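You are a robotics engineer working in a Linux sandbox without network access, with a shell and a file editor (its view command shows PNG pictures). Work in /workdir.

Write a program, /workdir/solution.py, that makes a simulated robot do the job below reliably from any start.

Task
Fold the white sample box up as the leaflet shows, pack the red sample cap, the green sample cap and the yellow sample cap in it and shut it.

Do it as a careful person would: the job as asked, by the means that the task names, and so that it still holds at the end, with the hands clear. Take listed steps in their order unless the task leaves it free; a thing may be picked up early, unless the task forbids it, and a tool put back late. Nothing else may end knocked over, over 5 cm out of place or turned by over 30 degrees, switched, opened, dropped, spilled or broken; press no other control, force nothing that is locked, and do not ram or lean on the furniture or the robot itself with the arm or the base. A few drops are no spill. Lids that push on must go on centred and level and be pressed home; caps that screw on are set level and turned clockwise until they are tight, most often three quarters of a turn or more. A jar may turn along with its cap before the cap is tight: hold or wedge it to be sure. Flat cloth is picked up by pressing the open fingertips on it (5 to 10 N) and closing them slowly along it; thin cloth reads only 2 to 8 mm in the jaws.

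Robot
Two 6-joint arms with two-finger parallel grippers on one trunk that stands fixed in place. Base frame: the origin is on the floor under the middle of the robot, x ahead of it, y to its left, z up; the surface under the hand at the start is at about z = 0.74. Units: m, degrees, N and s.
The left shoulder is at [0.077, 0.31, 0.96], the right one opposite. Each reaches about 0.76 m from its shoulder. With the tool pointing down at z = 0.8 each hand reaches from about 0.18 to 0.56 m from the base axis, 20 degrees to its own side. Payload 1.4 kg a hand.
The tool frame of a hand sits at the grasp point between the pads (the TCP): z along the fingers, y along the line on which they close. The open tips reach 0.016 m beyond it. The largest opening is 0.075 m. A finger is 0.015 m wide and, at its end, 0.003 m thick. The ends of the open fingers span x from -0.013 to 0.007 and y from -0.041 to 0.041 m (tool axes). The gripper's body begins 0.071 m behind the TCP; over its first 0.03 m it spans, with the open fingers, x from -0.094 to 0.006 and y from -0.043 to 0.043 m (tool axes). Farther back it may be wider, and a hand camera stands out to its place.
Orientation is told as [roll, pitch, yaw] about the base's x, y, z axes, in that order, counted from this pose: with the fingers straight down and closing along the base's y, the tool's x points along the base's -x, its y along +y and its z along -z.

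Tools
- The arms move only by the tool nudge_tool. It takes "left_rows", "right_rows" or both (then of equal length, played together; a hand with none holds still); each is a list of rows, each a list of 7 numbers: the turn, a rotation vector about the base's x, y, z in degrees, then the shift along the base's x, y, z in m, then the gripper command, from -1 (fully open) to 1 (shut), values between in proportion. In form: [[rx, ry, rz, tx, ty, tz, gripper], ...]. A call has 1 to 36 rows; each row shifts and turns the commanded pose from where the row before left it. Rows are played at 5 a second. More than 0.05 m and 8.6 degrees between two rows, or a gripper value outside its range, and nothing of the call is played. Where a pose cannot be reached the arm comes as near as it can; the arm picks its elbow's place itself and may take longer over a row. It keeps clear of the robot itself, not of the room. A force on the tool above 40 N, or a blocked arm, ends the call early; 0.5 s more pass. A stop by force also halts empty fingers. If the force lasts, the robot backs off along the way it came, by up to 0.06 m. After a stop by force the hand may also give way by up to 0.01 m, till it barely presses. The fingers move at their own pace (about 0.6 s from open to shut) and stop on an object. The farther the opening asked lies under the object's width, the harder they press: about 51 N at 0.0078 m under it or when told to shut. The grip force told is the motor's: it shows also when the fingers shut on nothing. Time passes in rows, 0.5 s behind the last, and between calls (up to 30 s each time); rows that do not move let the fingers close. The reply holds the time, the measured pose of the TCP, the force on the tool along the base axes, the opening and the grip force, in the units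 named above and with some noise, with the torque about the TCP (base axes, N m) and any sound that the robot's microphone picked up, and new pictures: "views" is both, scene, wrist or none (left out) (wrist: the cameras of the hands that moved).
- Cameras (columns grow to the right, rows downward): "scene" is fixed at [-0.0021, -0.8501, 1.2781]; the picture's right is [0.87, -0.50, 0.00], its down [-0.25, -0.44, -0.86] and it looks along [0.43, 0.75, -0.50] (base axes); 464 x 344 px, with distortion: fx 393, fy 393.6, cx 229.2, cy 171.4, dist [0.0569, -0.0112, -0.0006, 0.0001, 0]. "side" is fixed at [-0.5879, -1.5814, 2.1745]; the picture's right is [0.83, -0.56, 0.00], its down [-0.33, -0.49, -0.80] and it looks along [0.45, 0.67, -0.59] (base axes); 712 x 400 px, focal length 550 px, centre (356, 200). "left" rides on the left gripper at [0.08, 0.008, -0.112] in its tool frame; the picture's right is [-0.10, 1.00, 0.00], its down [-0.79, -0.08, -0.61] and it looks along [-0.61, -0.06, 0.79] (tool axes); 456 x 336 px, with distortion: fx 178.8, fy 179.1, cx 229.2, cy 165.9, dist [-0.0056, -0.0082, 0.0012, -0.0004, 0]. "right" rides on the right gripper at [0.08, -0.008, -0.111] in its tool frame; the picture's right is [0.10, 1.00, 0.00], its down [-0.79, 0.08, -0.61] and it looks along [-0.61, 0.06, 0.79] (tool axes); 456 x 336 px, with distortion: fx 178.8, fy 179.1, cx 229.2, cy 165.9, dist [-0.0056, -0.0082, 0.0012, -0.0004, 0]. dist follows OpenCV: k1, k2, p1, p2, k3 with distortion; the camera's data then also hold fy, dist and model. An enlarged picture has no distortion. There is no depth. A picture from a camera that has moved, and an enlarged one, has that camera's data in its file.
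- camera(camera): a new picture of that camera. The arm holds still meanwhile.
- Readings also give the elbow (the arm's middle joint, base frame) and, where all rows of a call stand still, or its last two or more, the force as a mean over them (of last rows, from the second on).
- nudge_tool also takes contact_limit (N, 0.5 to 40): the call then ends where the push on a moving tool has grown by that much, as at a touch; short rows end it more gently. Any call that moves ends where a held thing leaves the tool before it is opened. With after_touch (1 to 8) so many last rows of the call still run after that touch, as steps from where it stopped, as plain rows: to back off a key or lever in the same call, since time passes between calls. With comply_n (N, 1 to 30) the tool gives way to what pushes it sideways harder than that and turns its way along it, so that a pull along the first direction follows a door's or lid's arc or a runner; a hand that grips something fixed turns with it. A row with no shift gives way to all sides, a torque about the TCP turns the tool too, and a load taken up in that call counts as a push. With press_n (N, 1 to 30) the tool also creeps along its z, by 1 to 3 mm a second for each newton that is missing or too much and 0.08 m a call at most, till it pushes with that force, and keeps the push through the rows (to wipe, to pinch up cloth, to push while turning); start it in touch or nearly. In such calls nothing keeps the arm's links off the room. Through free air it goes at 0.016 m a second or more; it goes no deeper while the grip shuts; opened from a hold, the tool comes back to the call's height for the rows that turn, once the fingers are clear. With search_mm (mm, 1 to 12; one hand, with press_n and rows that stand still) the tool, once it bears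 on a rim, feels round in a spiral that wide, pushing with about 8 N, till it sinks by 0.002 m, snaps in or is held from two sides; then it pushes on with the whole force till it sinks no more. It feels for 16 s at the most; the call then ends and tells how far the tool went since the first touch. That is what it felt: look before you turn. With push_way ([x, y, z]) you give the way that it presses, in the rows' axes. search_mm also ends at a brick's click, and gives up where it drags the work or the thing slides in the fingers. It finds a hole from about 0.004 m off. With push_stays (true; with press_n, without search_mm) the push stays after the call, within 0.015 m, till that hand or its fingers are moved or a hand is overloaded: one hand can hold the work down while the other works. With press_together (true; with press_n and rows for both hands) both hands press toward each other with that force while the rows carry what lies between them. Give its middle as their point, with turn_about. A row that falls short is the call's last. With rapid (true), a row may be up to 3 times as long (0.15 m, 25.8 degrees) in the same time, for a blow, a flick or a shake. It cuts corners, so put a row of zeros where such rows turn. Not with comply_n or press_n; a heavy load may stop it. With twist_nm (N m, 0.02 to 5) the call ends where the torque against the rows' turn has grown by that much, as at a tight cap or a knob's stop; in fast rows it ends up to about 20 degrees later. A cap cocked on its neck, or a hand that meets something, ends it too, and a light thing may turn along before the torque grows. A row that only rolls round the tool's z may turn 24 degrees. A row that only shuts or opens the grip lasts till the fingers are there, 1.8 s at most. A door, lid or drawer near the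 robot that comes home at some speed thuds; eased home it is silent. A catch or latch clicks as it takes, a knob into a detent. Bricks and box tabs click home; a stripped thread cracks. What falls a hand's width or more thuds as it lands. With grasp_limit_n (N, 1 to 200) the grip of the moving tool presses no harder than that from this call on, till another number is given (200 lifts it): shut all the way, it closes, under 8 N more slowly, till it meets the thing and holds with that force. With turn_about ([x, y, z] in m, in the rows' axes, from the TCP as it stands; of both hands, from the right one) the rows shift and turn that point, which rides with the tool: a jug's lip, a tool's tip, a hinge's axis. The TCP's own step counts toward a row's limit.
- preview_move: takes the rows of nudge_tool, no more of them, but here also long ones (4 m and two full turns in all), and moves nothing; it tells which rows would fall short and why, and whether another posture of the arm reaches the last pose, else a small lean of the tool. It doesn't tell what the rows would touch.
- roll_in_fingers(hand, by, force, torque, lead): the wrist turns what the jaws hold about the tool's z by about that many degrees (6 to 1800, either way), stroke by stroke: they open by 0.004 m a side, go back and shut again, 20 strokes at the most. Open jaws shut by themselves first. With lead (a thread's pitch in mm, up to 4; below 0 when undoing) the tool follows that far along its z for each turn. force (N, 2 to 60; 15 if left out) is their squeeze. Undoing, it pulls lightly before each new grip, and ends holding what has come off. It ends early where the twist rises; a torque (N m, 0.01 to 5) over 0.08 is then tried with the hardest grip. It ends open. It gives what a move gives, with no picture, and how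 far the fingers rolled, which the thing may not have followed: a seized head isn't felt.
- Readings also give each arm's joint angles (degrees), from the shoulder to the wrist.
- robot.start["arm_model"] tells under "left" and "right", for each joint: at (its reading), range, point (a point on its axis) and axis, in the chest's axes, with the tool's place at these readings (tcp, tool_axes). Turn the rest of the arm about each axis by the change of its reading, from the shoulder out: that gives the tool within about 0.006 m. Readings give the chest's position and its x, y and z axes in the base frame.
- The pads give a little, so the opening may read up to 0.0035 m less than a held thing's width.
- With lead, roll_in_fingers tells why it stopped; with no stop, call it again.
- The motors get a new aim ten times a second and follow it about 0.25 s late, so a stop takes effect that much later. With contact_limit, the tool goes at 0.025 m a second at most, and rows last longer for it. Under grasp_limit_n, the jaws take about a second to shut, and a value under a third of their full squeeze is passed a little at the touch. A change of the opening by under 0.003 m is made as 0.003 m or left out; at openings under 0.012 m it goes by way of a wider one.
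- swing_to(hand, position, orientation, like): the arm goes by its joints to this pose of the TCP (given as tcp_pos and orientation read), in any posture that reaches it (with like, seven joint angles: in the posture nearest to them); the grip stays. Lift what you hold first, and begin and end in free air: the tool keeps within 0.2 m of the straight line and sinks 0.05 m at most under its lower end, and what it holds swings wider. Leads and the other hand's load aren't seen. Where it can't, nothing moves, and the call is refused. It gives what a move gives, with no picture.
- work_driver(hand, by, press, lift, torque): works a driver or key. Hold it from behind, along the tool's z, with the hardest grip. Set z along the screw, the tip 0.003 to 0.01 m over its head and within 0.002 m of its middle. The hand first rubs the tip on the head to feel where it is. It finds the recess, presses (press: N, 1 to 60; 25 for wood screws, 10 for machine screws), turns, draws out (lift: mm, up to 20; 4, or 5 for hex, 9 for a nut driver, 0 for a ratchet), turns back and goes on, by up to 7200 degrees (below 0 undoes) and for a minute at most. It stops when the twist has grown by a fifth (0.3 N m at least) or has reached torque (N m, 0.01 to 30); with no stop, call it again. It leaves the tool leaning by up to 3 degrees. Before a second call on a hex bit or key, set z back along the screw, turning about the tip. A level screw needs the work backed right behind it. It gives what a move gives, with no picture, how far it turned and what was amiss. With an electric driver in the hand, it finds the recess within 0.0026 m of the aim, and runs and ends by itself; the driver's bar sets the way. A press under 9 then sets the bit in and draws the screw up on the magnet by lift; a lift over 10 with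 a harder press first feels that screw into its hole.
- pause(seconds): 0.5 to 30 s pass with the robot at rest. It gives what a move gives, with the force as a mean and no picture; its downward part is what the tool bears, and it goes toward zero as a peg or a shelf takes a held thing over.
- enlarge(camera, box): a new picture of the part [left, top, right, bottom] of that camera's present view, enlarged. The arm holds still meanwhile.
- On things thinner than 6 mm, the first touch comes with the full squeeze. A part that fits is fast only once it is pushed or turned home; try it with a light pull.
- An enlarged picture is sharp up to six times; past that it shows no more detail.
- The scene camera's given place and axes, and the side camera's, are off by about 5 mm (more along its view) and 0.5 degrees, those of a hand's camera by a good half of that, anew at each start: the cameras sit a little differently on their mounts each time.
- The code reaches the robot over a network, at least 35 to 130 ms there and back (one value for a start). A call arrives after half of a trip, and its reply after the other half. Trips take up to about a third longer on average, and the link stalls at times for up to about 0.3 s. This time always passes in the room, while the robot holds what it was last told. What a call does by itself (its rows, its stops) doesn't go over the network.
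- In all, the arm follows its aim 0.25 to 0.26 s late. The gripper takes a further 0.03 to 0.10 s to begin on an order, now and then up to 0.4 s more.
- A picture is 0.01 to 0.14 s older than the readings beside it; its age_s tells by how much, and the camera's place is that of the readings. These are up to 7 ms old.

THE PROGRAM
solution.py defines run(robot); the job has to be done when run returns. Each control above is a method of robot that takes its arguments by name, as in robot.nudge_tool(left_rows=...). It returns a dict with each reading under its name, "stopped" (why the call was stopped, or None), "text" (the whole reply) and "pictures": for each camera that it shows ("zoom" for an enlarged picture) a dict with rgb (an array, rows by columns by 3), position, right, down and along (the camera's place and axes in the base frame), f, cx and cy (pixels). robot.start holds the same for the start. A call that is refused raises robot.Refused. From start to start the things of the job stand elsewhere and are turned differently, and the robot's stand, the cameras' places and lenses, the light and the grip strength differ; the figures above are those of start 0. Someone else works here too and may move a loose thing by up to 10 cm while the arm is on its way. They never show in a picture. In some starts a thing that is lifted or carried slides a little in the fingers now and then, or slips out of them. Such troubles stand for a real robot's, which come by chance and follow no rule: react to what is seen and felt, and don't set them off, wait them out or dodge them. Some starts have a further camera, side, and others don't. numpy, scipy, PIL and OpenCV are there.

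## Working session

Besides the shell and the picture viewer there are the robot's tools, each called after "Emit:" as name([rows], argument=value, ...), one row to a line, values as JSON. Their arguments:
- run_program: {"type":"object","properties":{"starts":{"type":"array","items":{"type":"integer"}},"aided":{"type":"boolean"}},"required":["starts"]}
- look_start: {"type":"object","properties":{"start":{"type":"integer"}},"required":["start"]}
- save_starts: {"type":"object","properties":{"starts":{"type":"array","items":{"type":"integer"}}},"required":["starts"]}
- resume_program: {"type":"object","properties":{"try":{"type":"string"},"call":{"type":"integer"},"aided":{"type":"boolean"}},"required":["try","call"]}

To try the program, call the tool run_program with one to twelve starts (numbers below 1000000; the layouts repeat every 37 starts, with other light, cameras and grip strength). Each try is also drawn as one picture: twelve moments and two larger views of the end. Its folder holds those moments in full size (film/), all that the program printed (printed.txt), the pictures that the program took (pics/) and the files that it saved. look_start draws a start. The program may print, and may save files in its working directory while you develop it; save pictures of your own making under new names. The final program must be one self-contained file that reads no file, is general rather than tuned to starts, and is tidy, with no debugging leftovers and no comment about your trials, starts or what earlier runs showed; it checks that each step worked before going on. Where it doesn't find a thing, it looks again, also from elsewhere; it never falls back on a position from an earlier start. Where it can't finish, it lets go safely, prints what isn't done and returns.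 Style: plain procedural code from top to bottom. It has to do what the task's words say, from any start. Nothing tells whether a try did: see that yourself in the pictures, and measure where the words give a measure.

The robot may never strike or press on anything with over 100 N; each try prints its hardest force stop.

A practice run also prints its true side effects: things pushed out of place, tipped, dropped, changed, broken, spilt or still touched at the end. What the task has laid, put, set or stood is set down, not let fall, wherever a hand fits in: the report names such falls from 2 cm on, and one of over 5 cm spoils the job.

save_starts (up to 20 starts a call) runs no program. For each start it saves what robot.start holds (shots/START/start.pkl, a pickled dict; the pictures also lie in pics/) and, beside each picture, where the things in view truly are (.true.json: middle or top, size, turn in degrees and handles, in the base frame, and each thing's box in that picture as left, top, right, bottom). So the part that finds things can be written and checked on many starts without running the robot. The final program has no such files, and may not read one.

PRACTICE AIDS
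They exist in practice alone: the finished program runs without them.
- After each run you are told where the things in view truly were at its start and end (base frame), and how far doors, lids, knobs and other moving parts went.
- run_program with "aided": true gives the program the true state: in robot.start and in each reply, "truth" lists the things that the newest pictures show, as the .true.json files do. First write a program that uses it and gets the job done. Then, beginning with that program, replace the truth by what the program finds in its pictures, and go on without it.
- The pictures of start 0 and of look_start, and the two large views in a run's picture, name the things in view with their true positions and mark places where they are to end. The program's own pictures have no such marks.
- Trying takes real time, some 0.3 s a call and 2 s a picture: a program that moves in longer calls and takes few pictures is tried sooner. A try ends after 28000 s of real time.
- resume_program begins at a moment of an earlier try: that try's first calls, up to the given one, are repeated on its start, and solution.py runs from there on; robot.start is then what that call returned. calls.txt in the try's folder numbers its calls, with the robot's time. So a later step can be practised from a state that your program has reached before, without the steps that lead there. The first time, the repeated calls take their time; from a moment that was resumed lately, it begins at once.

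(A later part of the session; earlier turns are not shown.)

```bash
cd /workdir; cat dev/ops.py
```

```text
UP=np.array([0,0,1.])
def other(h): return 'left' if h=='right' else 'right'
def reset(h): st['b'+h]=np.zeros(3); st['w'+h]=np.zeros(3)
def aim(h,P,R,F=(0,0,0),w=0,at=TIP,wc=None):
    p,Rr,g=tp(h,P,R,F,w,at,wc)
    return p+st.get('b'+h,0),rv(st.get('w'+h,np.zeros(3)))@Rr,g
def learn(h,P,R,at=TIP,mask=(1,1,1),cap=0.08,rot=True,gain=1):
    e=(np.array(P,float)-tipnow(h,at)); 
    b=st.get('b'+h,0)+gain*st['B']@(e*mask)/1000
    if rot:
        Rm=read_pose(S['r'],h)[1]; w=gain*np.degrees(Rot.from_matrix(R@Rm.T).as_rotvec())
        st['w'+h]=st.get('w'+h,0)+w; b=b-np.cross(np.radians(w),R@at)
    st['b'+h]=b*min(1,cap/np.linalg.norm(b)); return e
def settle(h,P,R,w=0,at=TIP,tol=1.5,v=0.025,n=3):
    for i in range(n):
        move(**{h:[aim(h,P,R,w=w,at=at)]},v=v,hold=1)
        e=learn(h,P,R,at,gain=1 if i==0 else 0.7)
        if np.linalg.norm(e)<tol: break
def hold(h,P,R,N=18,side=(0,0),w=0):
    reset(h)
    travel(**{h:tp(h,(P[0],P[1],P[2]+75),R,w=w)})
    move(**{h:[tp(h,(P[0],P[1],P[2]+8),R,w=w)]},v=0.025)
    st['hold'+h]=(P,R,w,N)
    move(**{h:[tp(h,P,R,(0,0,-2),w)]},v=0.004,hold=1)
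    move(**{h:[holdpose(h,side)]},v=0.025,hold=1); sh('hold',h)
    st['hp'+h]=W(*tipnow(h)); st['hc']=st['c'].copy()
def holdpose(h,side):
    P,R,w,N=st['hold'+h]; p0=tp(h,P,R,w=w)[0]
    while True:
        out=tp(h,P,R,(*side[:2],-N),w)
        if np.linalg.norm(out[0]-p0)<0.118 or N<8: return out
        N-=1
def follow(h):
    d=W(*tipnow(h))-st['hp'+h]; d[2]=0; st['c']=st['c']+d; st['hp'+h]=st['hp'+h]+d
def unhold(h,up=90):
    P,R,w,N=st['hold'+h]
    move(**{h:[tp(h,P,R,w=w),tp(h,(P[0],P[1],up),R,w=w)]},v=0.025); st['hold'+h]=None
def pinch(h,C,d,L,R,top=30,N=24,Q=16):
    C=np.array([*C,0.]); d=np.array([*d,0.]); B=st['B']
    def pose(x,z,a,w,F=0,wc=None,f=0):
        Rr=B@rv(a*np.cross(d,UP))@B.T@R; at=finger(R,-d,w)
        p=W(*(C+x*d+z*UP))-Rr@at
        return (*loaded(h,p,Rr,[0,0,-F],at*[1,1-2*f,1]),gw(w if wc is None else wc))
    w0=min(75,L+26); x=L+6-w0; a=-2.5
    travel(**{h:pose(x,70,a,w0)})
    move(**{h:[pose(x,10,a,w0)]},v=0.025)
    move(**{h:[pose(x,3,a,w0,2,f=.5)]},v=0.003,hold=1)
    move(**{h:[pose(x,3,a,w0,N,f=.3)]},v=0.02,hold=1); sh('down',h)
    move(**{h:[pose(x,3,a,w0,N,0,f=.3)]},hold=7,extra=dict(grasp_limit_n=Q)); sh('close',h)
    w=S['r'][h+'_gripper_width']*1000; x=(tipnow(h,finger(R,-d,w))-C)@d
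    move(**{h:[pose(x,3,a,w-max(a,0)*0.1,N,0) for a in np.linspace(-1,top,9)]},wv=5,v=0.03,hold=1); sh('lift',h)
    ok=S['r'][h+'_grasp_force']>3
    move(**{h:[pose(x,3,top,w,6,75)]},v=0.04,hold=1)
    move(**{h:[pose(x-8,12,top,w,0,75),pose(x-8,30,10,75)]},v=0.02,extra=dict(grasp_limit_n=200))
    return ok
def fold(h,C,d,L,R,end,k=0.0032,jam=0,w=60,pre=5):
    C=np.array([*C,1.5]); d=np.array([*d,0.]); o=other(h); at=finger(R,d,w); reset(h); r=L-9
    def pose(x,z,F=(0,0,0)): return aim(h,C+x*d+(z-1.5)*UP,R,F,w,at)
    travel(**{h:pose(L+12,60)})
    settle(h,C+(L+10)*d+6*UP,R,w,at,v=0.02,n=2)
    move(**{h:[pose(L+8,0,-2*UP)]},v=0.006,hold=1); sh('tbl',h)
    move(**{h:[pose(L,0,-2*UP-(pre+1.5)*d),pose(L,0,-0.5*UP-pre*d)],o:[holdpose(o,0.7*pre*d)]},v=0.012,hold=1); sh('pre',h); follow(o)
    def wp(th):
        c,s=cs(th); n=-s*d+c*UP; e=c*d+s*UP; M=k*(0.45*th+12)*min(1,th/15)+jam*np.interp(th,[135,145,160],[0,0.33,0.6])
        if th<=80: P=C+L*e-1.5*n-np.interp(th,[35,75],[0,L-r])*UP; F=M/L*1000*n-e*np.interp(th,[35,70],[pre,0])
        else: P=C+r*e-2.5*n; F=M/r*1000*(n+np.interp(th,[130,150],[0,-0.2])*e)
        return P,R,w,at,F
    T=[10,22,35,50,65,80,95,110,125,137]+list(np.arange(144,end,7 if jam else 12))+[end,end]
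    trace(h,[wp(t) for t in T],o,show=(1,3,len(T)-1),cap=0.04); sh('over',h); reset(h)
    move(**{h:[aim(h,wp(a)[0]+3*UP,R,(0,0,0),w,at) for a in np.linspace(end-15,95,5)]+[pose(12,r+5),pose(16,80)],o:[holdpose(o,(0,0))]},v=0.02); return loc('back')
def earpt(sx,sy,ths,phi,s,r,off):
    c,sn=cs(ths); e=np.array([sx*c,0,sn]); n=np.array([-sx*sn,0,c]); Y=np.array([0,sy,0.])
    c,sn=cs(phi); u=c*Y+sn*n; m=-sn*Y+c*n
    return np.array([sx*86.4,sy*88.2,1.5])+s*e+r*u-off*m,m
def ear(h,sx,sy,ths,R,phi0=0,end=158,s=28,r=44,give=9):
    reset(h); o=other(h)
    def pt(phi,off=7): return earpt(sx,sy,ths+give*cs(phi)[0]*np.clip((phi-phi0)/25,0,1),phi,s,r,off)
    def pose(phi,off=7,up=0): return aim(h,pt(phi,off)[0]+[0,0,up],R)
    travel(**{h:pose(phi0,22,up=55)}); move(**{h:[pose(phi0,22,up=55)]},hold=3)
    move(**{h:[pose(phi0,22)]},v=0.02)
    trace(h,[(pt(a)[0],R,0,TIP,np.interp(a,[phi0,end],[0.3,1.4])*pt(a)[1]) for a in np.linspace(phi0,end,10)],o,cap=0.03,show=(9,)); reset(h)
    move(**{h:[pose(a) for a in np.linspace(end-15,70,4)]+[pose(60,up=55)]},v=0.02); return loc('back')
def drag(T,c1,yaw1,N=6):
    for h,(P,R) in T.items():
        if st.get('hold'+h) is None: hold(h,P,R,N)
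    c0=st['c'].copy(); y0=np.degrees(np.arctan2(st['B'][1,0],st['B'][0,0])); dy=(yaw1-y0+180)%360-180
    p0={h:W(*T[h][0]) for h in T}; st['c']=np.array([*c1,0.74]); st['B']=Rz(yaw1); D={h:W(*T[h][0])-p0[h] for h in T}; L={h:[] for h in T}
    for t in np.linspace(0,1,6):
        st['c']=c0+t*(np.array([*c1,0.74])-c0); st['B']=Rz(y0+t*dy)
        for h,(P,R) in T.items(): L[h].append(tp(h,P,R,0.35*N*D[h]/np.linalg.norm(D[h])@st['B']-N*UP))
    move(**L,v=0.012,wv=3,hold=1)
    for h in T: sh('dragged',h)
    move(**{h:[tp(h,P,R,-N*UP),tp(h,P,R),tp(h,(P[0],P[1],90),R)] for h,(P,R) in T.items()},v=0.02); loc('drag')
    for h in T: st['hold'+h]=None
def park(*H):
    travel(**{h:(np.array([0.27,0.4 if h=='left' else -0.4,0.96]),R0,S['grip'][h]) for h in H})
def plowfront(h,R,z0=3,L=104,w=60):
    C=np.array([0,-91.6,0.]); d=np.array([0,-1.,0]); o=other(h); at=finger(R,d,w); reset(h)
    def pt(x,z): return C+x*d+z*UP
    def pose(x,z,F=(0,0,0)): return aim(h,pt(x,z),R,F,w,at)
    travel(**{h:pose(L+10,50)})
    settle(h,pt(L+9,z0),R,w,at,v=0.012,n=2)
    move(**{h:[pose(L,z0,-4*d)],o:[holdpose(o,3*d)]},v=0.012,hold=1); sh('pre',h); follow(o)
    def arc(th):
        c,s=cs(th); n=-s*d+c*UP; e=c*d+s*UP
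        return L*c,L*s-np.interp(th,[7,45,100],[10,12,25]),2.4*n*min(1,(th-7)/15)-e*np.interp(th,[20,60],[4,0])
    T=[7,35,65,95]
    for a,b in zip(T,T[1:]):
        P=[pose(*arc(t)) for t in np.linspace(a,b,5)[1:]]; x,z,F=arc(b)
        move(**{h:P,o:[holdpose(o,-0.8*F)]},v=0.02,hold=1); follow(o)
        e=learn(h,pt(x,z),R,at,cap=0.03); loc('%d %s'%(b,e.round(0)),upd=False)
    reset(h); move(**{h:[pose(70,75),pose(90,75),pose(95,110)],o:[holdpose(o,(0,0))]},v=0.02); return loc('back')
def trace(h,path,o=None,gain=0.7,cap=0.05,lim=25,show=()):
    E=[]
    for i,(P,R,w,at,F) in enumerate(path):
        kw={h:[aim(h,P,R,F,w,at)]}
        if o: kw[o]=[holdpose(o,-0.8*np.array(F,float))]
        move(**kw,v=0.015,wv=5,hold=1)
        if o: follow(o)
        e=learn(h,P,R,at,cap=cap,gain=gain); print(*e.round(0).astype(int),sep=',',end=' ')
        if i in show: loc('',upd=False)
        if np.linalg.norm(e)>lim: loc('lim'); raise SystemExit
def front(h,cam=0,lx=0):
    o=other(h); reset(h); d=(0,1)
    def R(l): return ori(cam,lx,0,0,-l)
    def wp(y,z,l,w,Fy=0,Fz=0): return np.array([0,y,z]),R(l),w,finger(R(l),d,w),(0,Fy,Fz)
    def pose(*a): P,Rr,w,at,F=wp(*a); return aim(h,P,Rr,F,w,at)
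    travel(**{h:pose(-195,105,45,0)}); move(**{h:[pose(-195,105,45,0)]},hold=3,extra=dict(grasp_limit_n=200))
    move(**{h:[pose(-180,50,45,0)]},v=0.02)
    settle(h,(0,-150,16),R(45),n=1)
    def arc(t,r=38): c,s=cs(t); F=np.interp(t,[30,60,92],[0,2.8,4]); return (-91.6-r*c-3*s,2+r*s-3*c,np.interp(t,[30,90],[45,60]),0,F*s,F*c)
    L=[arc(t) for t in(30,45,60,75,88)]+[(-95,52,62,19,3.2,1.5),(-86,68,62,34,2.6,1.5),(-76,82,62,50,2.2,1),(-68,87,60,56,2.2,-1),(-60,81,53,58,2.5,-2.5),(-55,72,45,57,2.7,-3.2),(-52,62,36,54,2.8,-3.7)]
    L+=[(-51,53,27,50,3,-3.8),(-52,44,18,46,3.5,-3.5),(-55,35,10,41,4,-3),(-60,28,4,35,4.5,-2),(-67,24,0,28,5,-1),(-74,22,0,20,5,0),(-81,22,0,13,5,0)]
    trace(h,[wp(*x) for x in L],o,show=(4,8,9,10,11,13,15,17,18))
    p,Rr,g=pose(-81,22,0,10,5,0)
    r=move(**{h:[(p,Rr,1)]},hold=3); sh('squeeze',h); loc(upd=False)
    reset(h); move(**{h:[pose(-74,22,0,28)]},hold=2); move(**{h:[pose(-74,90,0,28)],o:[holdpose(o,(0,0))]},v=0.02); loc('done')
def upright(h,sx,R,y=-60):
    reset(h); travel(**{h:aim(h,(sx*128,y,85),R)})
    move(**{h:[aim(h,(sx*128,y,30),R),aim(h,(sx*93,y,30),R,(-sx*1.5,0,0))]},v=0.02,hold=1); loc('up',upd=False)
    move(**{h:[aim(h,(sx*115,y,32),R),aim(h,(sx*115,y,90),R)]},v=0.02)
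def plow(h,C,d,L,R,th0,r=44,Fp=4.5,w=75,Fs=(10,14,17,20,23),zend=8):
    C=np.array([*C,0.]); d=np.array([*d,0.]); o=other(h)
    at=finger(R,d,w); reset(h)
    def pt(x,z): return C+x*d+z*UP
    def pose(x,z,F=(0,0,0)): return aim(h,pt(x,z),R,F,w,at)
    c,s=cs(th0); z0=3; buy=L*s-z0
    move(**{h:[pose(L*c+10,L*s+14)]},v=0.02)
    settle(h,pt(L*c+8,z0+1),R,w,at,v=0.012,n=2)
    move(**{h:[pose(L*c+3*s,z0,-5*d)],o:[holdpose(o,4*d)]},v=0.012,hold=1); follow(o)
    def arc(th):
        c,s=cs(th); n=-s*d+c*UP; e=c*d+s*UP
        if th<=90: x=L*c+3*s; z=L*s-np.interp(th,[th0,90],[buy,L-r])+3*(1-c)
        else: x=r*c+3*s; z=3+r*s-3*c
        return x,z,Fp*n*min(1,(th-th0)/25)-e*np.interp(th,[th0,70],[5,0])
    T=[th0,50,75,95,115,135]
    for a,b in zip(T,T[1:]):
        P=[pose(*arc(t)) for t in np.linspace(a,b,2+int((b-a)/8))[1:]]; x,z,F=arc(b)
        move(**{h:P,o:[holdpose(o,-0.8*F)]},v=0.02,hold=1); follow(o)
        e=learn(h,pt(x,z),R,at,cap=0.04); print(b,e.round(0),end=' ')
    print(); reset(h)
    for Fn in Fs:
        u=tipnow(h,at)-C; z=max(u[2]-5,zend-3); F=Fn*(-UP-0.2*d)
        move(**{h:[pose(-r+2,z,F)],o:[holdpose(o,-0.8*F)]},v=0.015,hold=1); follow(o); u=tipnow(h,at)-C; loc('%d %s'%(Fn,np.round([u@d,u[2]],1)),upd=False)
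        if u[2]<zend: break
    move(**{h:[pose(r*cs(a)[0]+3,3+r*cs(a)[1]+3) for a in np.linspace(160,90,5)]+[pose(15,r+5),pose(20,80)],o:[holdpose(o,(0,0))]},v=0.02); return loc('back')
def upright(h,sx,R,y=-60,F=2.5):
    reset(h); o=other(h); travel(**{h:aim(h,(sx*118,y,90),R)})
    move(**{h:[aim(h,(sx*118,y,38),R),aim(h,(sx*92,y,38),R,(-sx*F,0,0))],o:[holdpose(o,(sx*F*0.8,0))]},v=0.02,hold=1); sh('up',h); loc('up',upd=False)
    move(**{h:[aim(h,(sx*115,y,40),R),aim(h,(sx*115,y,90),R)],o:[holdpose(o,(0,0))]},v=0.02); loc()
def ear2(h,sx,sy,R,phi0=-39,s=32,r=42,G=15):
    reset(h); o=other(h); d=(-sx,0)
    def wp(phi,off=7,F=0,up=0):
        P,m=earpt(sx,sy,90,phi,s,r,off); w=min(60,100-sx*P[0]) if phi>60 else 60
        return P-up*st['B'].T@R[:,2],R,w,finger(R,d,w),F*m
    def pose(*a,**k): P,Rr,w,at,F=wp(*a,**k); return aim(h,P,Rr,F,w,at)
    travel(**{h:pose(phi0,20,up=45)}); move(**{h:[pose(phi0,20,up=45)]},hold=1,extra=dict(grasp_limit_n=200))
    move(**{h:[pose(phi0,20)]},v=0.02)
    trace(h,[wp(a,F=np.interp(a,[phi0,145],[0.3,1.4])) for a in np.linspace(phi0,145,9)],o,cap=0.03,show=(8,))
    P=np.array([sx*83.5,sy*50,s]); move(**{h:[aim(h,P,R)]},v=0.004,hold=6,extra=dict(grasp_limit_n=G)); sh('sq',h); loc(upd=False)
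    move(**{h:[pose(a) for a in (150,130,110,90,75)]+[pose(70,up=50)]},v=0.02,extra=dict(grasp_limit_n=200)); return loc('back')
DEP=np.arange(0,60,2.)
HULL=np.array([(x,y,-d) for d in DEP for x in(6,-np.interp(d,[0,8,27,43,56],[5,13,30,45,60])) for y in np.array([1,-1])*np.interp(d,[0,8,25,39,69],[2.5,3.2,6,11,24])])
def standoff(R,m,room):
    Q=HULL@(st['B'].T@R).T
    return (Q[Q[:,2]<room]@m).max()+1.5
def ear(h,sx,sy,R,phi0=-39,end=178,s=26,r=46,give=13):
    reset(h); o=other(h)
    def pt(phi,more=0):
        ths=90-give*np.clip((phi-90)/90,0,1)**1.5; m=earpt(sx,sy,ths,phi,s,r,0)[1]
        return earpt(sx,sy,ths,phi,s,r,standoff(R,m,52-s)+more)
    def pose(phi,more=0,up=0): return aim(h,pt(phi,more)[0]+[0,0,up],R)
    travel(**{h:pose(phi0,15,up=45)}); move(**{h:[pose(phi0,15,up=45)]},hold=1); learn(h,pt(phi0,15)[0]+45*UP,R)
    move(**{h:[pose(phi0,15)]},v=0.02)
    trace(h,[(pt(a)[0],R,0,TIP,np.interp(a,[phi0,end],[0.3,1.8])*pt(a)[1]) for a in list(np.linspace(phi0+10,end,9))+[end]],o,cap=0.03,show=(9,)); reset(h)
    move(**{h:[pose(a) for a in np.linspace(end-20,80,4)]+[pose(75,up=45)]},v=0.02); return loc('back')
def front(h,cam=0,lx=0,zs=12):
    o=other(h); reset(h); d=(0,1); st['lax']=0
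    def R(l): return ori(cam,lx,0,0,-l)
    def wp(y,z,l,w,Fy=0,Fz=0): return np.array([0,y,z]),R(l),w,finger(R(l),d,w),(0,Fy,Fz)
    def pose(*a): P,Rr,w,at,F=wp(*a); return aim(h,P,Rr,F,w,at)
    travel(**{h:pose(-195,95,45,0)}); move(**{h:[pose(-195,95,45,0)]},hold=3,extra=dict(grasp_limit_n=200))
    move(**{h:[pose(-170,40,45,0)]},v=0.02)
    settle(h,(0,-140,18),R(45),n=1)
    def arc(t,r=38): c,s=cs(t); F=np.interp(t,[40,60,92],[0,2.5,4]); return (-91.6-r*c-3*s,2+r*s-3*c,np.interp(t,[30,90],[45,60]),0,F*s,F*c)
    L=[arc(t) for t in(45,60,75,88)]+[(-95,52,62,19,3.2,1.5),(-86,68,62,34,2.6,1.5),(-76,82,62,50,2.2,1),(-68,87,60,56,2.2,-1),(-60,81,53,58,2.5,-2.5),(-55,72,45,57,2.7,-3.2),(-52,62,36,54,2.8,-3.7)]
    L+=[(-51,53,27,50,3,-3.8),(-52,44,18,46,3.5,-3.5),(-55,35,10,41,4,-3),(-60,26,4,35,4.5,-2),(-67,18,0,28,5,-1),(-74,zs,0,20,5,0)]
    trace(h,[wp(*x) for x in L],o,show=(3,7,9,11,13,16)); st['lax']=1
    p,Rr,g=pose(-81,zs,0,12,2,0)
    r=move(**{h:[(p,Rr,1)]},hold=6,extra=dict(grasp_limit_n=25)); sh('squeeze',h); loc(upd=False)
def yawnow(): return np.degrees(np.arctan2(st['B'][1,0],st['B'][0,0]))
def carry(h,Rf,c1,yaw1):
    reset(h); P=np.array([0,-88.3,30.]); travel(**{h:aim(h,P+55*UP,Rf(),w=40)}); settle(h,P+45*UP,Rf(),40,n=1)
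    move(**{h:[aim(h,P,Rf(),w=40)]},v=0.02,hold=1); move(**{h:[aim(h,P,Rf())]},hold=5,extra=dict(grasp_limit_n=20)); sh('grip',h)
    c0=st['c'].copy(); y0=yawnow(); dy=(yaw1-y0+180)%360-180; L=[]
    for t in np.linspace(0,1,6)[1:]:
        st['c']=c0+t*(np.array([*c1,0.74])-c0); st['B']=Rz(y0+t*dy); L.append(aim(h,P,Rf(),(0,0,-1)))
    move(**{h:L},v=0.015,hold=1); settle(h,P,Rf(),n=2)
    move(**{h:[aim(h,P,Rf(),w=40)]},hold=3,extra=dict(grasp_limit_n=200)); move(**{h:[aim(h,P+60*UP,Rf(),w=40)]},v=0.02); loc('carried')
def pack(h,c,P,cam,lean=0):
    def Rw(a): return Rz(a)@Ry(lean)@Rz(180)@R0
    reset(h); A=(np.array([*c,0.74])-st['c'])@st['B']*1000; R=Rw(np.degrees(np.arctan2(0.3-c[1],0.06-c[0])))
    travel(**{h:aim(h,A+90*UP,R,w=75)}); settle(h,A+40*UP,R,75,n=2)
    move(**{h:[aim(h,A+6*UP,R,w=75)]},v=0.012,hold=1); move(**{h:[aim(h,A+6*UP,R)]},hold=5,extra=dict(grasp_limit_n=10)); sh('cap',h)
    move(**{h:[aim(h,A+90*UP,R)]},v=0.02); R=Rw(cam+yawnow()); P=np.array([*P,0.]); reset(h)
    travel(**{h:aim(h,P+90*UP,R)}); settle(h,P+45*UP,R,n=2); move(**{h:[aim(h,P+8*UP,R)]},v=0.012,hold=1)
    move(**{h:[aim(h,P+8*UP,R,w=68)]},hold=2,extra=dict(grasp_limit_n=200)); move(**{h:[aim(h,P+90*UP,R,w=68)]},v=0.02)
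def plow2(h,C,d,L,R,th0,Fp=5,w=60,Fs=(7,11)):
    C=np.array([*C,0.]); d=np.array([*d,0.]); o=other(h); r=L-9
    at=finger(R,d,w); reset(h)
    def pt(x,z): return C+x*d+z*UP
    def pose(x,z,F=(0,0,0)): return aim(h,pt(x,z),R,F,w,at)
    c,s=cs(th0); z0=3; buy=L*s-z0
    travel(**{h:pose(L*c+12,L*s+25)})
    settle(h,pt(L*c+8,z0+1),R,w,at,v=0.012,n=2)
    move(**{h:[pose(L*c+3*s,z0,-5*d)],o:[holdpose(o,4*d)]},v=0.012,hold=1); follow(o)
    def arc(th):
        c,s=cs(th); n=-s*d+c*UP; e=c*d+s*UP
        if th<=90: x=L*c+3*s; z=L*s-np.interp(th,[th0,90],[buy,L-r])+3*(1-c)
        else: x=r*c+3*s; z=3+r*s-3*c
        return x,z,Fp*n*min(1,(th-th0)/25)-e*np.interp(th,[th0,70],[5,0])
    T=[th0,50,75,95,115,135,155]
    for a,b in zip(T,T[1:]):
        P=[pose(*arc(t)) for t in np.linspace(a,b,2+int((b-a)/8))[1:]]; x,z,F=arc(b)
        move(**{h:P,o:[holdpose(o,-0.8*F)]},v=0.02,hold=1); follow(o)
        e=learn(h,pt(x,z),R,at,cap=0.04); print(b,e.round(0),end=' ')
    print(); reset(h)
    for Fn in Fs:
        F=Fn*(-UP-0.1*d)
        move(**{h:[pose(-r+2,6,F)],o:[holdpose(o,-0.8*F)]},v=0.015,hold=1); follow(o); u=tipnow(h,at)-C; loc('%d %s'%(Fn,np.round([u@d,u[2]],1)),upd=False)
    move(**{h:[pose(r*cs(a)[0]+3,3+r*cs(a)[1]+3) for a in np.linspace(160,90,5)]+[pose(15,r+5),pose(20,80)],o:[holdpose(o,(0,0))]},v=0.02); return loc('back')
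def plow3(h,C,d,L,R,th0,w=60,Fs=(7,),dwell=0,end=160):
    C=np.array([*C,0.]); d=np.array([*d,0.]); o=other(h); r=L-12
    at=finger(R,d,w); reset(h)
    def pt(x,z): return C+x*d+z*UP
    def pose(x,z,F=(0,0,0)): return aim(h,pt(x,z),R,F,w,at)
    c,s=cs(th0); z0=3; buy=L*s-z0
    travel(**{h:pose(L*c+12,L*s+25)})
    settle(h,pt(L*c+8,z0+1),R,w,at,v=0.012,n=2)
    move(**{h:[pose(L*c,z0,-5*d)],o:[holdpose(o,4*d)]},v=0.012,hold=1); follow(o)
    off=(tipnow(h,at)-C)@d-L*c; print('off',off.round(1),end=' ')
    st['b'+h]=st['b'+h]-st['B']@d*off/1000
    def arc(th):
        c,s=cs(th); n=-s*d+c*UP; e=c*d+s*UP; M=3.0*(0.45*th+12)
        if th<=90: x=L*c+3*(s-0.25); z=L*s-np.interp(th,[th0,40,75,90],[buy,max(buy,8),14,9]); F=M/L*n-e*np.interp(th,[th0,70],[5,0])
        else: x=r*c+3*s; z=3+r*s-3*c; F=M/r*n
        return pt(x+off*np.interp(th,[90,150],[1,0.5]),z),R,w,at,F
    trace(h,[arc(t) for t in(28,42,56,70,85,100,115,130,145,160) if t<=end],o,cap=0.04); print(); reset(h)
    for Fn in Fs:
        F=Fn*(-UP-0.1*d)
        move(**{h:[pose(-r,6,F)],o:[holdpose(o,-0.8*F)]},v=0.015,hold=1); follow(o); u=tipnow(h,at)-C; loc('%d %s'%(Fn,np.round([u@d,u[2]],1)),upd=False)
    if dwell: call('pause',seconds=dwell)
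    move(**{h:[pose(r*cs(a)[0]+3,3+r*cs(a)[1]+3) for a in np.linspace(end,90,5)]+[pose(15,r+5),pose(20,80)],o:[holdpose(o,(0,0))]},v=0.02); return loc('back')
def plow3(h,C,d,L,R,th0,w=60,Fs=(7,),dwell=0,end=160,Fh=5.5):
    C=np.array([*C,0.]); d=np.array([*d,0.]); o=other(h); r=L-12
    at=finger(R,d,w); reset(h)
    def pt(x,z): return C+x*d+z*UP
    def pose(x,z,F=(0,0,0)): return aim(h,pt(x,z),R,F,w,at)
    c,s=cs(th0); z0=max(3,L*s-12); buy=L*s-z0
    travel(**{h:pose(L*c+12,L*s+25)})
    settle(h,pt(L*c+8,z0+1),R,w,at,v=0.012,n=2)
    move(**{h:[pose(L*c,z0,-Fh*d)],o:[holdpose(o,0.8*Fh*d)]},v=0.012,hold=1); follow(o)
    off=(tipnow(h,at)-C)@d-L*c if th0<30 else np.float64(-9); print('off',off.round(1),end=' ')
    def arc(th):
        c,s=cs(th); n=-s*d+c*UP; e=c*d+s*UP; M=np.interp(th,[60,160],[200,250])
        if th<=90: x=L*c+3*(s-0.25); z=L*s-np.interp(th,[55,75,90],[buy,buy+3,9]); F=-np.interp(th,[60,75],[Fh,4.5])*d+np.interp(th,[th0,40,60,85],[0,1.5,1.5,0])*UP
        else: x=r*c+3*s; z=3+r*s-3*c; F=M/r*n*0.85
        return pt(x,z),R,w,at,F
    P=[]
    for t in np.linspace(th0,62,11)[1:]: x,_,_,_,F=arc(t); P.append(aim(h,x,R,F,w,at))
    move(**{h:P},v=0.02,hold=1); follow(o); print((arc(62)[0]-tipnow(h,at)).round(0)); loc(upd=False)
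    C=C+off*d; trace(h,[arc(t) for t in(76,90,105,120,135,150,160) if t<=end],o,cap=0.03,gain=0.5,show=(1,)); print(); reset(h)
    for Fn in Fs:
        F=Fn*(-UP-0.1*d)
        move(**{h:[pose(-r,6,F)],o:[holdpose(o,-0.8*F)]},v=0.015,hold=1); follow(o); u=tipnow(h,at)-C; loc('%d %s'%(Fn,np.round([u@d,u[2]],1)),upd=False)
    if dwell: call('pause',seconds=dwell)
    move(**{h:[pose(r*cs(a)[0]+3,3+r*cs(a)[1]+3) for a in np.linspace(end,90,5)]+[pose(15,r+5),pose(20,80)],o:[holdpose(o,(0,0))]},v=0.02); return loc('back')

def dr(a): return np.array([0,*cs(a)])
def lidpts(T,a=None):
    a=min(90,0.84*T) if a is None else a
    H2=np.array([0,91.6,1.5])+51*dr(a); return H2,H2+173.4*dr(T)
def gripfront(h,x=0):
    reset(h); P=np.array([x,-88.3,14.]); R=ori(0,10,0,0,-3); travel(**{h:aim(h,P+75*UP,R,w=30)}); settle(h,P+55*UP,R,30,n=1)
    move(**{h:[aim(h,P,R,w=30)]},v=0.02,hold=1); move(**{h:[aim(h,P,R)]},hold=5,extra=dict(grasp_limit_n=30))
    move(**{h:[aim(h,P,R,(0,1,-4))]},hold=1); sh('grip',h)
def liftlid(h,f,top=55):
    reset(h)
    def R(T): return ori(0,min(25,T*0.6),0,0,-(T*0.8+f-90))
    def P(T): return lidpts(T)[1]+24*dr(T+f)
    travel(**{h:aim(h,P(0)+50*UP,R(0),w=36)}); settle(h,P(0)+35*UP,R(0),36,n=1)
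    move(**{h:[aim(h,P(0),R(0),w=36)]},v=0.02,hold=1); move(**{h:[aim(h,P(0),R(0))]},hold=5,extra=dict(grasp_limit_n=12)); sh('grip',h)
    move(**{h:[aim(h,P(T),R(T),0.7*dr(T+90)) for T in np.linspace(0,top,9)[1:]]},v=0.02,hold=15); sh('lifted',h); loc(upd=False)
    t=top*0.4
    move(**{h:[aim(h,P(T),R(T)) for T in np.linspace(top,t,4)[1:]]},v=0.02,hold=1); loc(upd=False)
    move(**{h:[aim(h,P(t),R(t),w=40)]},hold=2,extra=dict(grasp_limit_n=200))
    move(**{h:[aim(h,P(t)+45*dr(t+f),R(t),w=40)]},v=0.02); return loc('left')
def lidtip(T,lean,s=25):
    u=dr(max(T,90-lean)); return lidpts(T)[1]-s*u-5*dr(90+max(T,90-lean))
def raiselid(f):
    hold('left',(8,-50,3),ori(0,0,-12),12)
    liftlid('right',f); h='right'; R=ori(0,0,0,0,45); reset(h); E=lidpts(0)[1]
    travel(right=aim(h,E+[0,45,70],R)); settle(h,E+[0,20,5],R,n=2)
    move(right=[aim(h,E+[0,-20,4],R)],v=0.01,hold=1)
    def Rl(T): return ori(0,0,0,0,np.interp(T,[50,110],[45,30]))
    for T in (25,50,75,100,122):
        move(right=[aim(h,lidtip(T,45),Rl(T),dr(T+90)*(0.3+T/150))],v=0.02,hold=1); e=learn(h,lidtip(T,45),Rl(T),gain=0.6,cap=0.03)
    loc(upd=False)
    P,RL,w,N=st['holdleft']
    move(left=[tp('left',P,RL),tp('left',(8,-60,72),RL),tp('left',(8,-160,85),ori(0,0,-35))],v=0.02); loc(upd=False); reset(h)
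    move(right=[aim(h,lidtip(T,45),Rl(T),(0,-0.3,-1.3)) for T in(130,140,150,160)],v=0.012,hold=15); loc(upd=False)
    move(right=[aim(h,lidtip(T,45)+[0,0,z],Rl(T)) for T,z in((150,2),(140,6),(130,20))],v=0.02,hold=1); return loc()
def tuck(T):
    a,b,f=[T[k]['now'] if k in T else 80 for k in('back wall','lid','lid flap')]; h='left'
    R=ori(0,0,0,0,12); H=lidpts(a+b,a)[0]; yb=H[1]+9; reset('right'); travel(right=tp('right',(0,165,150),R)); move(right=[tp('right',(0,160,20),R)],v=0.03); settle('right',(0,yb+12,6),R,n=2)
    move(right=[aim('right',(0,yb,4),R),aim('right',(0,yb,0),R,(0,0,-2))],v=0.004,hold=1); move(right=[aim('right',(0,yb,0),R,(0,-1,-10))],v=0.02,hold=1); sh('stop','right'); loc(upd=False); st['holdright']=((0,yb,0),R,0,10); H=H+[0,2,1]
    RL=ori(0,0,0,0,-50); reset(h)
    def pt(t,f,a=90,off=4): return H+173.4*dr(t)+25*dr(t+f)-off*dr(t+f+90)
    travel(left=aim(h,pt(a+b,f,a,30),RL)); settle(h,pt(a+b,f,a,12),RL,n=2)
    for t,ff,F in((a+b+5,f,0.3),(143,f+2,0.8),(152,f+5,1.5),(156,f+15,3),(159,103,4.5),(162,105,4.8),(165,104,4.8),(168,102,4.8)):
        P=pt(t,ff); u=H-P; u/=np.linalg.norm(u)
        move(left=[aim(h,P,RL,F*u-0.5*UP)],v=0.008,hold=1); e=P-tipnow(h); loc('%d %s'%(t,e.round(0)),upd=False)
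    move(left=[aim(h,P,RL),aim(h,P+[0,-22,8],RL),aim(h,(0,-105,125),RL)],v=0.015,hold=1); loc()
    RL=ori(0,0,0,0,-25); reset(h)
    move(left=[aim(h,(0,-55,120),RL),aim(h,(0,-55,56),RL),aim(h,(0,-55,53),RL,(0,0,-7))],v=0.012,hold=20); loc(upd=False)
    move(left=[aim(h,(0,-55,55),RL),aim(h,(0,-55,70),RL)],v=0.004); move(left=[aim(h,(0,-55,150),RL)],v=0.02); loc()
    P,R,w,N=st['holdright']; move(right=[tp('right',P,R),tp('right',(0,140,15),R),tp('right',(0,150,120),R)],v=0.02); loc()
    call('pause',seconds=30); loc()
def lidwp(T,N=0):
    lean=np.interp(T,[50,110],[45,25]); R=ori(0,0,0,0,lean); w=np.interp(T,[55,110],[0,54]); s=np.interp(T,[50,120],[150,48])
    if T<=45: P=lidtip(T,45)
    else: P=lidpts(T)[0]+s*dr(T)-4*dr(T+90)
    F=np.interp(T,[0,90,180],[40,120,190])/s*(dr(T+90) if T<120 else dr(np.interp(T,[120,140],[235,265])))-N*UP
    return P,R,F,w,finger(R,(0,-1),w)
def swing():
    h='right'; R=ori(0,0,0,0,45); reset(h); E=lidpts(0)[1]
    travel(right=aim(h,E+[0,45,70],R)); settle(h,E+[0,20,5],R,n=2)
    move(right=[aim(h,E+[0,-20,4],R)],v=0.01,hold=1)
    def step(T):
        P,R,F,w,at=lidwp(T); move(right=[aim(h,P,R,F,w,at)],v=0.015,hold=1); e=learn(h,P,R,at,gain=0.6,cap=0.03); loc('%d %s'%(T,e.round(0)),upd=False)
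    for T in (25,45,65,85,103,120): step(T)
    P,RL,w,N=st['holdleft']
    move(left=[tp('left',P,RL),tp('left',(8,-60,72),RL),tp('left',(8,-160,85),ori(0,0,-35))],v=0.02)
    for T in (133,145,156): step(T)
    return loc()
def tuck(T):
    a,b,f=[T[k]['now'] if k in T else 90 for k in('back wall','lid','lid flap')]; h='left'
    RL=ori(0,0,0,0,-50); reset(h); H=lidpts(180)[0]
    def pt(t,f,off=4): return H+173.4*dr(t)+25*dr(t+f)-off*dr(t+f+90)
    travel(left=aim(h,pt(a+b,f,30),RL)); settle(h,pt(a+b,f,12),RL,n=2)
    for t,ff,F in((a+b,f+5,1),(158,f+15,3),(160,103,4.5),(162,105,4.8),(165,104,4.8),(168,102,4.8)):
        P=pt(t,ff); u=H-P; u/=np.linalg.norm(u); Q,R,G,w,at=lidwp(t)
        move(left=[aim(h,P,RL,F*u)],right=[aim('right',Q,R,G+[0,-0.7*F,0],w,at)],v=0.008,hold=1); e=P-tipnow(h); loc('%d %s'%(t,e.round(0)),upd=False)
    Q,R,G,w,at=lidwp(172,2)
    move(left=[aim(h,P,RL),aim(h,P+[0,-22,8],RL),aim(h,(0,-150,125),RL)],right=[aim('right',Q,R,G,w,at)],v=0.015,hold=1); loc(upd=False)
    Q,R,G,w,at=lidwp(182,6)
    move(right=[aim('right',Q,R,G,w,at)],v=0.008,hold=20); loc(upd=False)
    move(right=[aim('right',Q+[0,2,8],R,(0,0,0),w,at)],v=0.004);  loc(upd=False)
    move(right=[aim('right',Q+[0,50,120],R,(0,0,0),w,at)],v=0.02); loc()
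    call('pause',seconds=30); loc()
def rest():
    h='left'; R=ori(90,0,0,0,-43); at=np.array([-0.018,0,0.003]); reset(h); P=np.array([0,-85,55.])
    travel(left=aim(h,P+45*UP,R,at=at)); settle(h,P+10*UP,R,0,at,n=2)
    move(left=[aim(h,P,R,(0,0,-2),at=at)],v=0.004,hold=1); move(left=[aim(h,P,R,(0,1.5,-11),at=at)],v=0.015,hold=1); print('rest',tipnow(h,at).round(1))
def swing():
    h='right'; R=ori(0,0,0,0,45); reset(h); E=lidpts(0)[1]
    travel(right=aim(h,E+[0,45,70],R)); settle(h,E+[0,20,5],R,n=2)
    move(right=[aim(h,E+[0,-20,4],R)],v=0.01,hold=1)
    def step(T):
        P,R,F,w,at=lidwp(T); move(right=[aim(h,P,R,F,w,at)],v=0.015,hold=1); e=learn(h,P,R,at,gain=0.6,cap=0.03); loc('%d %s'%(T,e.round(0)),upd=False)
    for T in (25,45,65,85,103,120,133,145,154): step(T)
    return loc()
def tuck(T):
    a,b,f=[T[k]['now'] if k in T else 90 for k in('back wall','lid','lid flap')]; h='left'
    RL=ori(90,0,0,0,-43); H=lidpts(180)[0]; A=np.array([0.006,0,0.016])
    def pt(t,f,off=1.5): return H+173.4*dr(t)+24*dr(t+f)-off*dr(t+f+90)
    move(left=[aim(h,(0,-66,63),RL,at=A),aim(h,(0,-66,70),RL,at=A),aim(h,(0,-118,72),RL,at=A)],v=0.015); settle(h,pt(a+b,f,14),RL,0,A,n=2); loc(upd=False)
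    for t,ff,F in((a+b,f+5,1),(158,f+15,3),(160,103,4.5),(162,105,4.8),(165,104,4.8),(167,102,4.8)):
        P=pt(t,ff); u=H-P; u/=np.linalg.norm(u); Q,R,G,w,at=lidwp(t)
        move(left=[aim(h,P,RL,F*u,at=A)],right=[aim('right',Q,R,G+[0,-0.7*F,0],w,at)],v=0.008,hold=1); e=P-tipnow(h,A); loc('%d %s'%(t,e.round(0)),upd=False)
    Q,R,G,w,at=lidwp(172,2)
    move(left=[aim(h,P,RL,at=A),aim(h,P+[0,-22,8],RL,at=A),aim(h,(0,-150,125),RL)],right=[aim('right',Q,R,G,w,at)],v=0.015,hold=1); loc(upd=False)
    Q,R,G,w,at=lidwp(182,6)
    move(right=[aim('right',Q,R,G,w,at)],v=0.008,hold=20); loc(upd=False)
    move(right=[aim('right',Q+[0,2,8],R,(0,0,0),w,at)],v=0.004);  loc(upd=False)
    move(right=[aim('right',Q+[0,90,120],R,(0,0,0),w,at)],v=0.02); loc()
    call('pause',seconds=30); loc()
```

```bash
cd /workdir; cat dev/e13.py; cat dev/geo.py; ls runs | tail -20
```

```text
def run(robot):
    begin(robot,2,('063_start2',385)); st['lax']=0
    rest(); liftlid('right',75); tuck(swing())
def chain(a,b,r,n): return [(*(np.array(a,float)+(np.array(b,float)-a)*t),r) for t in np.linspace(0,1,n)]
BODY=np.array([(x,y,-75,13) for x in(-84,-58,-32,-6) for y in(-31,0,31)]+chain((-44,0,-112),(-44,0,-175),29,4)+chain((0,0,-150),(60,0,-131),9,4)+[(90,0,-121,19)])/1000
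FINGER=np.array([(0,1.6,13,3),(0,2,4,4),(-10,2,4,4),(1,3,-9,5),(-22,3,-9,5),(1,6,-24,6),(-18,6,-24,6),(-36,6,-24,6),(-4,13,-50,11),(-30,13,-50,11),(-52,13,-48,11),(-72,13,-56,10),(-88,13,-60,8)])/1000
def spheres(h,q,w):
    p,R,pts,axs,J=fk(h,q,True)
    F=FINGER+[0,w/2000,0,0]; H=np.vstack([F,F*[1,-1,1,1],BODY]); H=np.c_[p+H[:,:3]@R.T,H[:,3]]
    out=(pts[4]-pts[5])@axs[4]; o=axs[4]*np.sign(out); c=pts[4]-o*abs(out)
    wrist=[(*(c+o*0.04),.036),(*(c+o*0.066),.036),(*c,.03),(*pts[3],.036),(*((pts[3]+c+o*0.07)/2),.028)]
    fore=chain(pts[2],pts[3],.033,8)[:-1]
    upper=chain(pts[1],pts[2],.036,8)+chain(pts[0]-[0,0,.05],pts[0],.04,3)
    return H,np.array(wrist),np.array(fore),np.array(upper)
def gap(A,B): return (np.linalg.norm(A[:,None,:3]-B[None,:,:3],axis=2)-A[:,None,3]-B[None,:,3]).min()
def boxgap(A,lo,hi): return (np.linalg.norm(np.maximum(np.maximum(lo-A[:,:3],A[:,:3]-hi),0),axis=1)-A[:,3]).min()
def gaps(poses):
    out={}; A={}
    for h,(p,R,w) in poses.items():
        q,e=ik(h,p,R); A[h]=H,Wr,Fo,Up=spheres(h,q,w); r=S['arm'][h]['rng']
        out[h[0]]=dict(q=q.round(0),lim=round(float(np.minimum(q-r[:,0],r[:,1]-q).min()-e*1000)),slab=round(1000*boxgap(np.vstack([H,Wr]),np.array([-1,-.42,.79]),np.array([.15,.42,.86]))),own=round(1000*gap(np.vstack([H,Wr]),Up)))
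    if len(A)==2: out['two']=round(1000*gap(np.vstack(A['left']),np.vstack(A['right'])))
    return out
048_start2
049_start2
050_start2
051_start2
052_start2
053_start2
054_start2
055_start2
056_start2
057_start2
058_start2
059_start2
060_start2
061_start2
062_start2
063_start2
064_start2
065_start2
066_start2
067_start2
```

```bash
cd /workdir; cat runs/067_start2/printed.txt | tail -50; ls runs/067_start2 runs/067_start2/pics | head -80; cat dev/mont.py
```

```text
rest [  3.7 -85.9  50. ]
#394 grip r [  0.3 320.8  22.1]  F [-1.  1.  1.] w 2.5 13.5
#395 lifted r [ -1.8 213.6 201. ]  F [0. 1. 0.] w 2.9 13.8
#396 loc [0.408, 0.037, 0.741] -179.0  lf=63 wt=81 iw=98 fw=90 l=14 rlw=104 ls=91 rs=90 llw=101 lbe=89 rbe=87 bw=42
#398 loc [0.409, 0.037, 0.741] -178.0  lf=70 wt=81 iw=98 fw=90 lfe=90 l=2 rlw=104 ls=91 rs=90 llw=101 lbe=89 rbe=86
#401 left [0.409, 0.037, 0.741] -178.0  wt=81 iw=98 fw=90 lfe=90 lf=70 ls=91 rs=90 l=-1 rlw=104 llw=101 lbe=89 rbe=86
#407 25 [-0.  1.  3.] [0.409, 0.037, 0.741] -178.0  wt=81 lf=70 iw=98 fw=90 lfe=90 l=2 llw=101 rlw=104 ls=91 rs=90 lbe=89 rbe=86
#409 45 [1. 1. 2.] [0.409, 0.037, 0.742] -178.0  wt=81 lf=70 iw=98 fw=90 l=8 llw=101 rlw=104 ls=91 rs=90 lbe=89 rbe=87 bw=37
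#411 65 [-0.  0. -3.] [0.409, 0.037, 0.742] -178.0  wt=81 iw=98 fw=90 lf=70 l=11 llw=101 rlw=104 ls=91 rs=90 bw=54 lbe=89 rbe=88
#413 85 [-1.  0. -5.] [0.409, 0.037, 0.741] -178.0  wt=81 l=11 iw=98 fw=90 lf=70 rlw=104 llw=101 ls=91 rs=90 bw=73 lbe=89 rbe=89
#415 103 [-0.  4. -3.] [0.409, 0.037, 0.741] -178.0  wt=81 l=10 iw=98 fw=90 llw=101 rlw=103 bw=90 lf=70 lbe=90 rbe=90 ls=91 rs=90
#417 120 [ 2. -5.  2.] [0.409, 0.037, 0.741] -178.0  wt=82 iw=98 fw=90 l=19 bw=90 lbe=90 rbe=90 llw=101 rlw=103 ls=91 rs=90 lf=70
#419 133 [  1. -10.   4.] [0.409, 0.037, 0.741] -178.0  wt=82 iw=98 fw=90 bw=90 l=28 lbe=90 rbe=90 llw=101 rlw=103 ls=91 rs=90 lf=70
#421 145 [ 1. -5.  6.] [0.409, 0.037, 0.741] -178.0  wt=82 iw=98 fw=90 bw=90 l=49 lbe=90 rbe=90 lf=70 llw=101 rlw=103 ls=91 rs=90
#423 154 [ 0. -5.  5.] [0.409, 0.037, 0.741] -178.0  wt=82 iw=98 fw=90 bw=90 lf=70 lbe=90 l=59 rbe=90 llw=101 rlw=103 ls=91 rs=90
#424 loc [0.409, 0.037, 0.741] -178.0  wt=82 iw=98 fw=90 bw=90 lf=70 lbe=90 l=59 rbe=90 llw=101 rlw=103 ls=91 rs=90
#428 loc [0.407, 0.042, 0.741] -178.0  lf=70 bw=90 lbe=90 l=57 rbe=90 wt=82 llw=101 rlw=103 iw=98 fw=90 ls=91 rs=90
#430 149 [-0. -1. -6.] [0.406, 0.048, 0.741] -178.0  lf=83 bw=90 l=54 lbe=90 rbe=90 wt=82 iw=98 fw=90 llw=101 rlw=103 ls=91
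#432 158 [-3. -5. -5.] [0.405, 0.051, 0.741] -178.0  lf=105 bw=90 wt=82 l=58 lbe=90 rbe=90 iw=98 fw=90 llw=101 rlw=103 ls=91
#434 160 [-4. -6. -6.] [0.405, 0.055, 0.741] -178.0  lf=114 bw=90 wt=82 l=57 lbe=90 iw=98 rbe=90 fw=90 llw=101 rlw=103 ls=91
#436 162 [-4. -7. -7.] [0.405, 0.058, 0.741] -178.0  lf=108 wt=82 bw=90 iw=98 l=56 fw=90 lbe=90 rbe=90 llw=101 rlw=103 ls=91
#438 165 [-5. -9. -8.] [0.405, 0.058, 0.741] -178.0  lf=99 wt=82 bw=90 iw=98 fw=90 l=57 lbe=90 rbe=90 llw=101 rlw=103 ls=91
#440 167 [ -6. -11.  -8.] [0.405, 0.059, 0.741] -178.0  wt=82 lf=84 bw=90 iw=98 fw=90 l=58 lbe=90 rbe=90 llw=101 rlw=103 ls=91
#442 loc [0.405, 0.059, 0.741] -178.0  bw=90 lf=73 lbe=90 rbe=90 l=64 wt=82 llw=100 rlw=103 fw=90 iw=98 ls=91
#444 loc [0.405, 0.059, 0.741] -178.0  bw=90 lbe=90 rbe=90 l=85 lf=56 wt=82 llw=100 rlw=103 fw=90 iw=98 ls=91
#446 loc [0.405, 0.061, 0.741] -177.0  bw=88 lf=60 lbe=90 rbe=90 l=70 wt=82 llw=100 rlw=103 fw=90 iw=98 ls=91
#448 loc [0.404, 0.066, 0.741] -177.0  l=50 wt=82 lf=60 fw=90 iw=98 rlw=103 llw=100 bw=51 rbe=88 lbe=89 ls=91
#450 loc [0.404, 0.066, 0.741] -177.0  l=50 wt=82 lf=60 fw=90 iw=98 rlw=103 llw=100 bw=51 rbe=88 lbe=89 ls=91
runs/067_start2:
calls.txt
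film
film.png
hist.pkl
pics
printed.txt
solution.py

runs/067_start2/pics:
450_zoom.json
450_zoom.png
462_zoom.json
462_zoom.png
464_zoom.json
464_zoom.png
467_zoom.json
467_zoom.png
474_zoom.json
474_zoom.png
476_zoom.json
476_zoom.png
478_zoom.json
478_zoom.png
480_zoom.json
480_zoom.png
482_zoom.json
482_zoom.png
484_zoom.json
484_zoom.png
486_zoom.json
486_zoom.png
488_zoom.json
488_zoom.png
490_zoom.json
490_zoom.png
491_zoom.json
491_zoom.png
495_zoom.json
495_zoom.png
497_zoom.json
497_zoom.png
499_zoom.json
499_zoom.png
501_zoom.json
501_zoom.png
503_zoom.json
503_zoom.png
505_zoom.json
505_zoom.png
507_zoom.json
507_zoom.png
509_zoom.json
509_zoom.png
512_zoom.json
512_zoom.png
514_zoom.json
514_zoom.png
516_zoom.json
516_zoom.png
519_zoom.json
519_zoom.png
import sys
from PIL import Image,ImageDraw
def mont(fs,cols,out='/workdir/pics/m.png',sc=1.0):
    ims=[Image.open(f).convert('RGB') if isinstance(f,str) else Image.fromarray(f) for f in fs]
    w=int(max(i.width for i in ims)*sc); h=int(max(i.height for i in ims)*sc)
    W=Image.new('RGB',(w*cols,h*((len(ims)+cols-1)//cols)))
    for i,im in enumerate(ims):
        im=im.resize((int(im.width*sc),int(im.height*sc)),Image.LANCZOS)
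        if isinstance(fs[i],str): ImageDraw.Draw(im).text((3,3),fs[i].split('/')[-1][:-4],fill=(255,255,0))
        W.paste(im,((i%cols)*w,(i//cols)*h))
    W.save(out)
if __name__=='__main__':
    mont(sys.argv[3:],int(sys.argv[1]),sc=float(sys.argv[2]))
```

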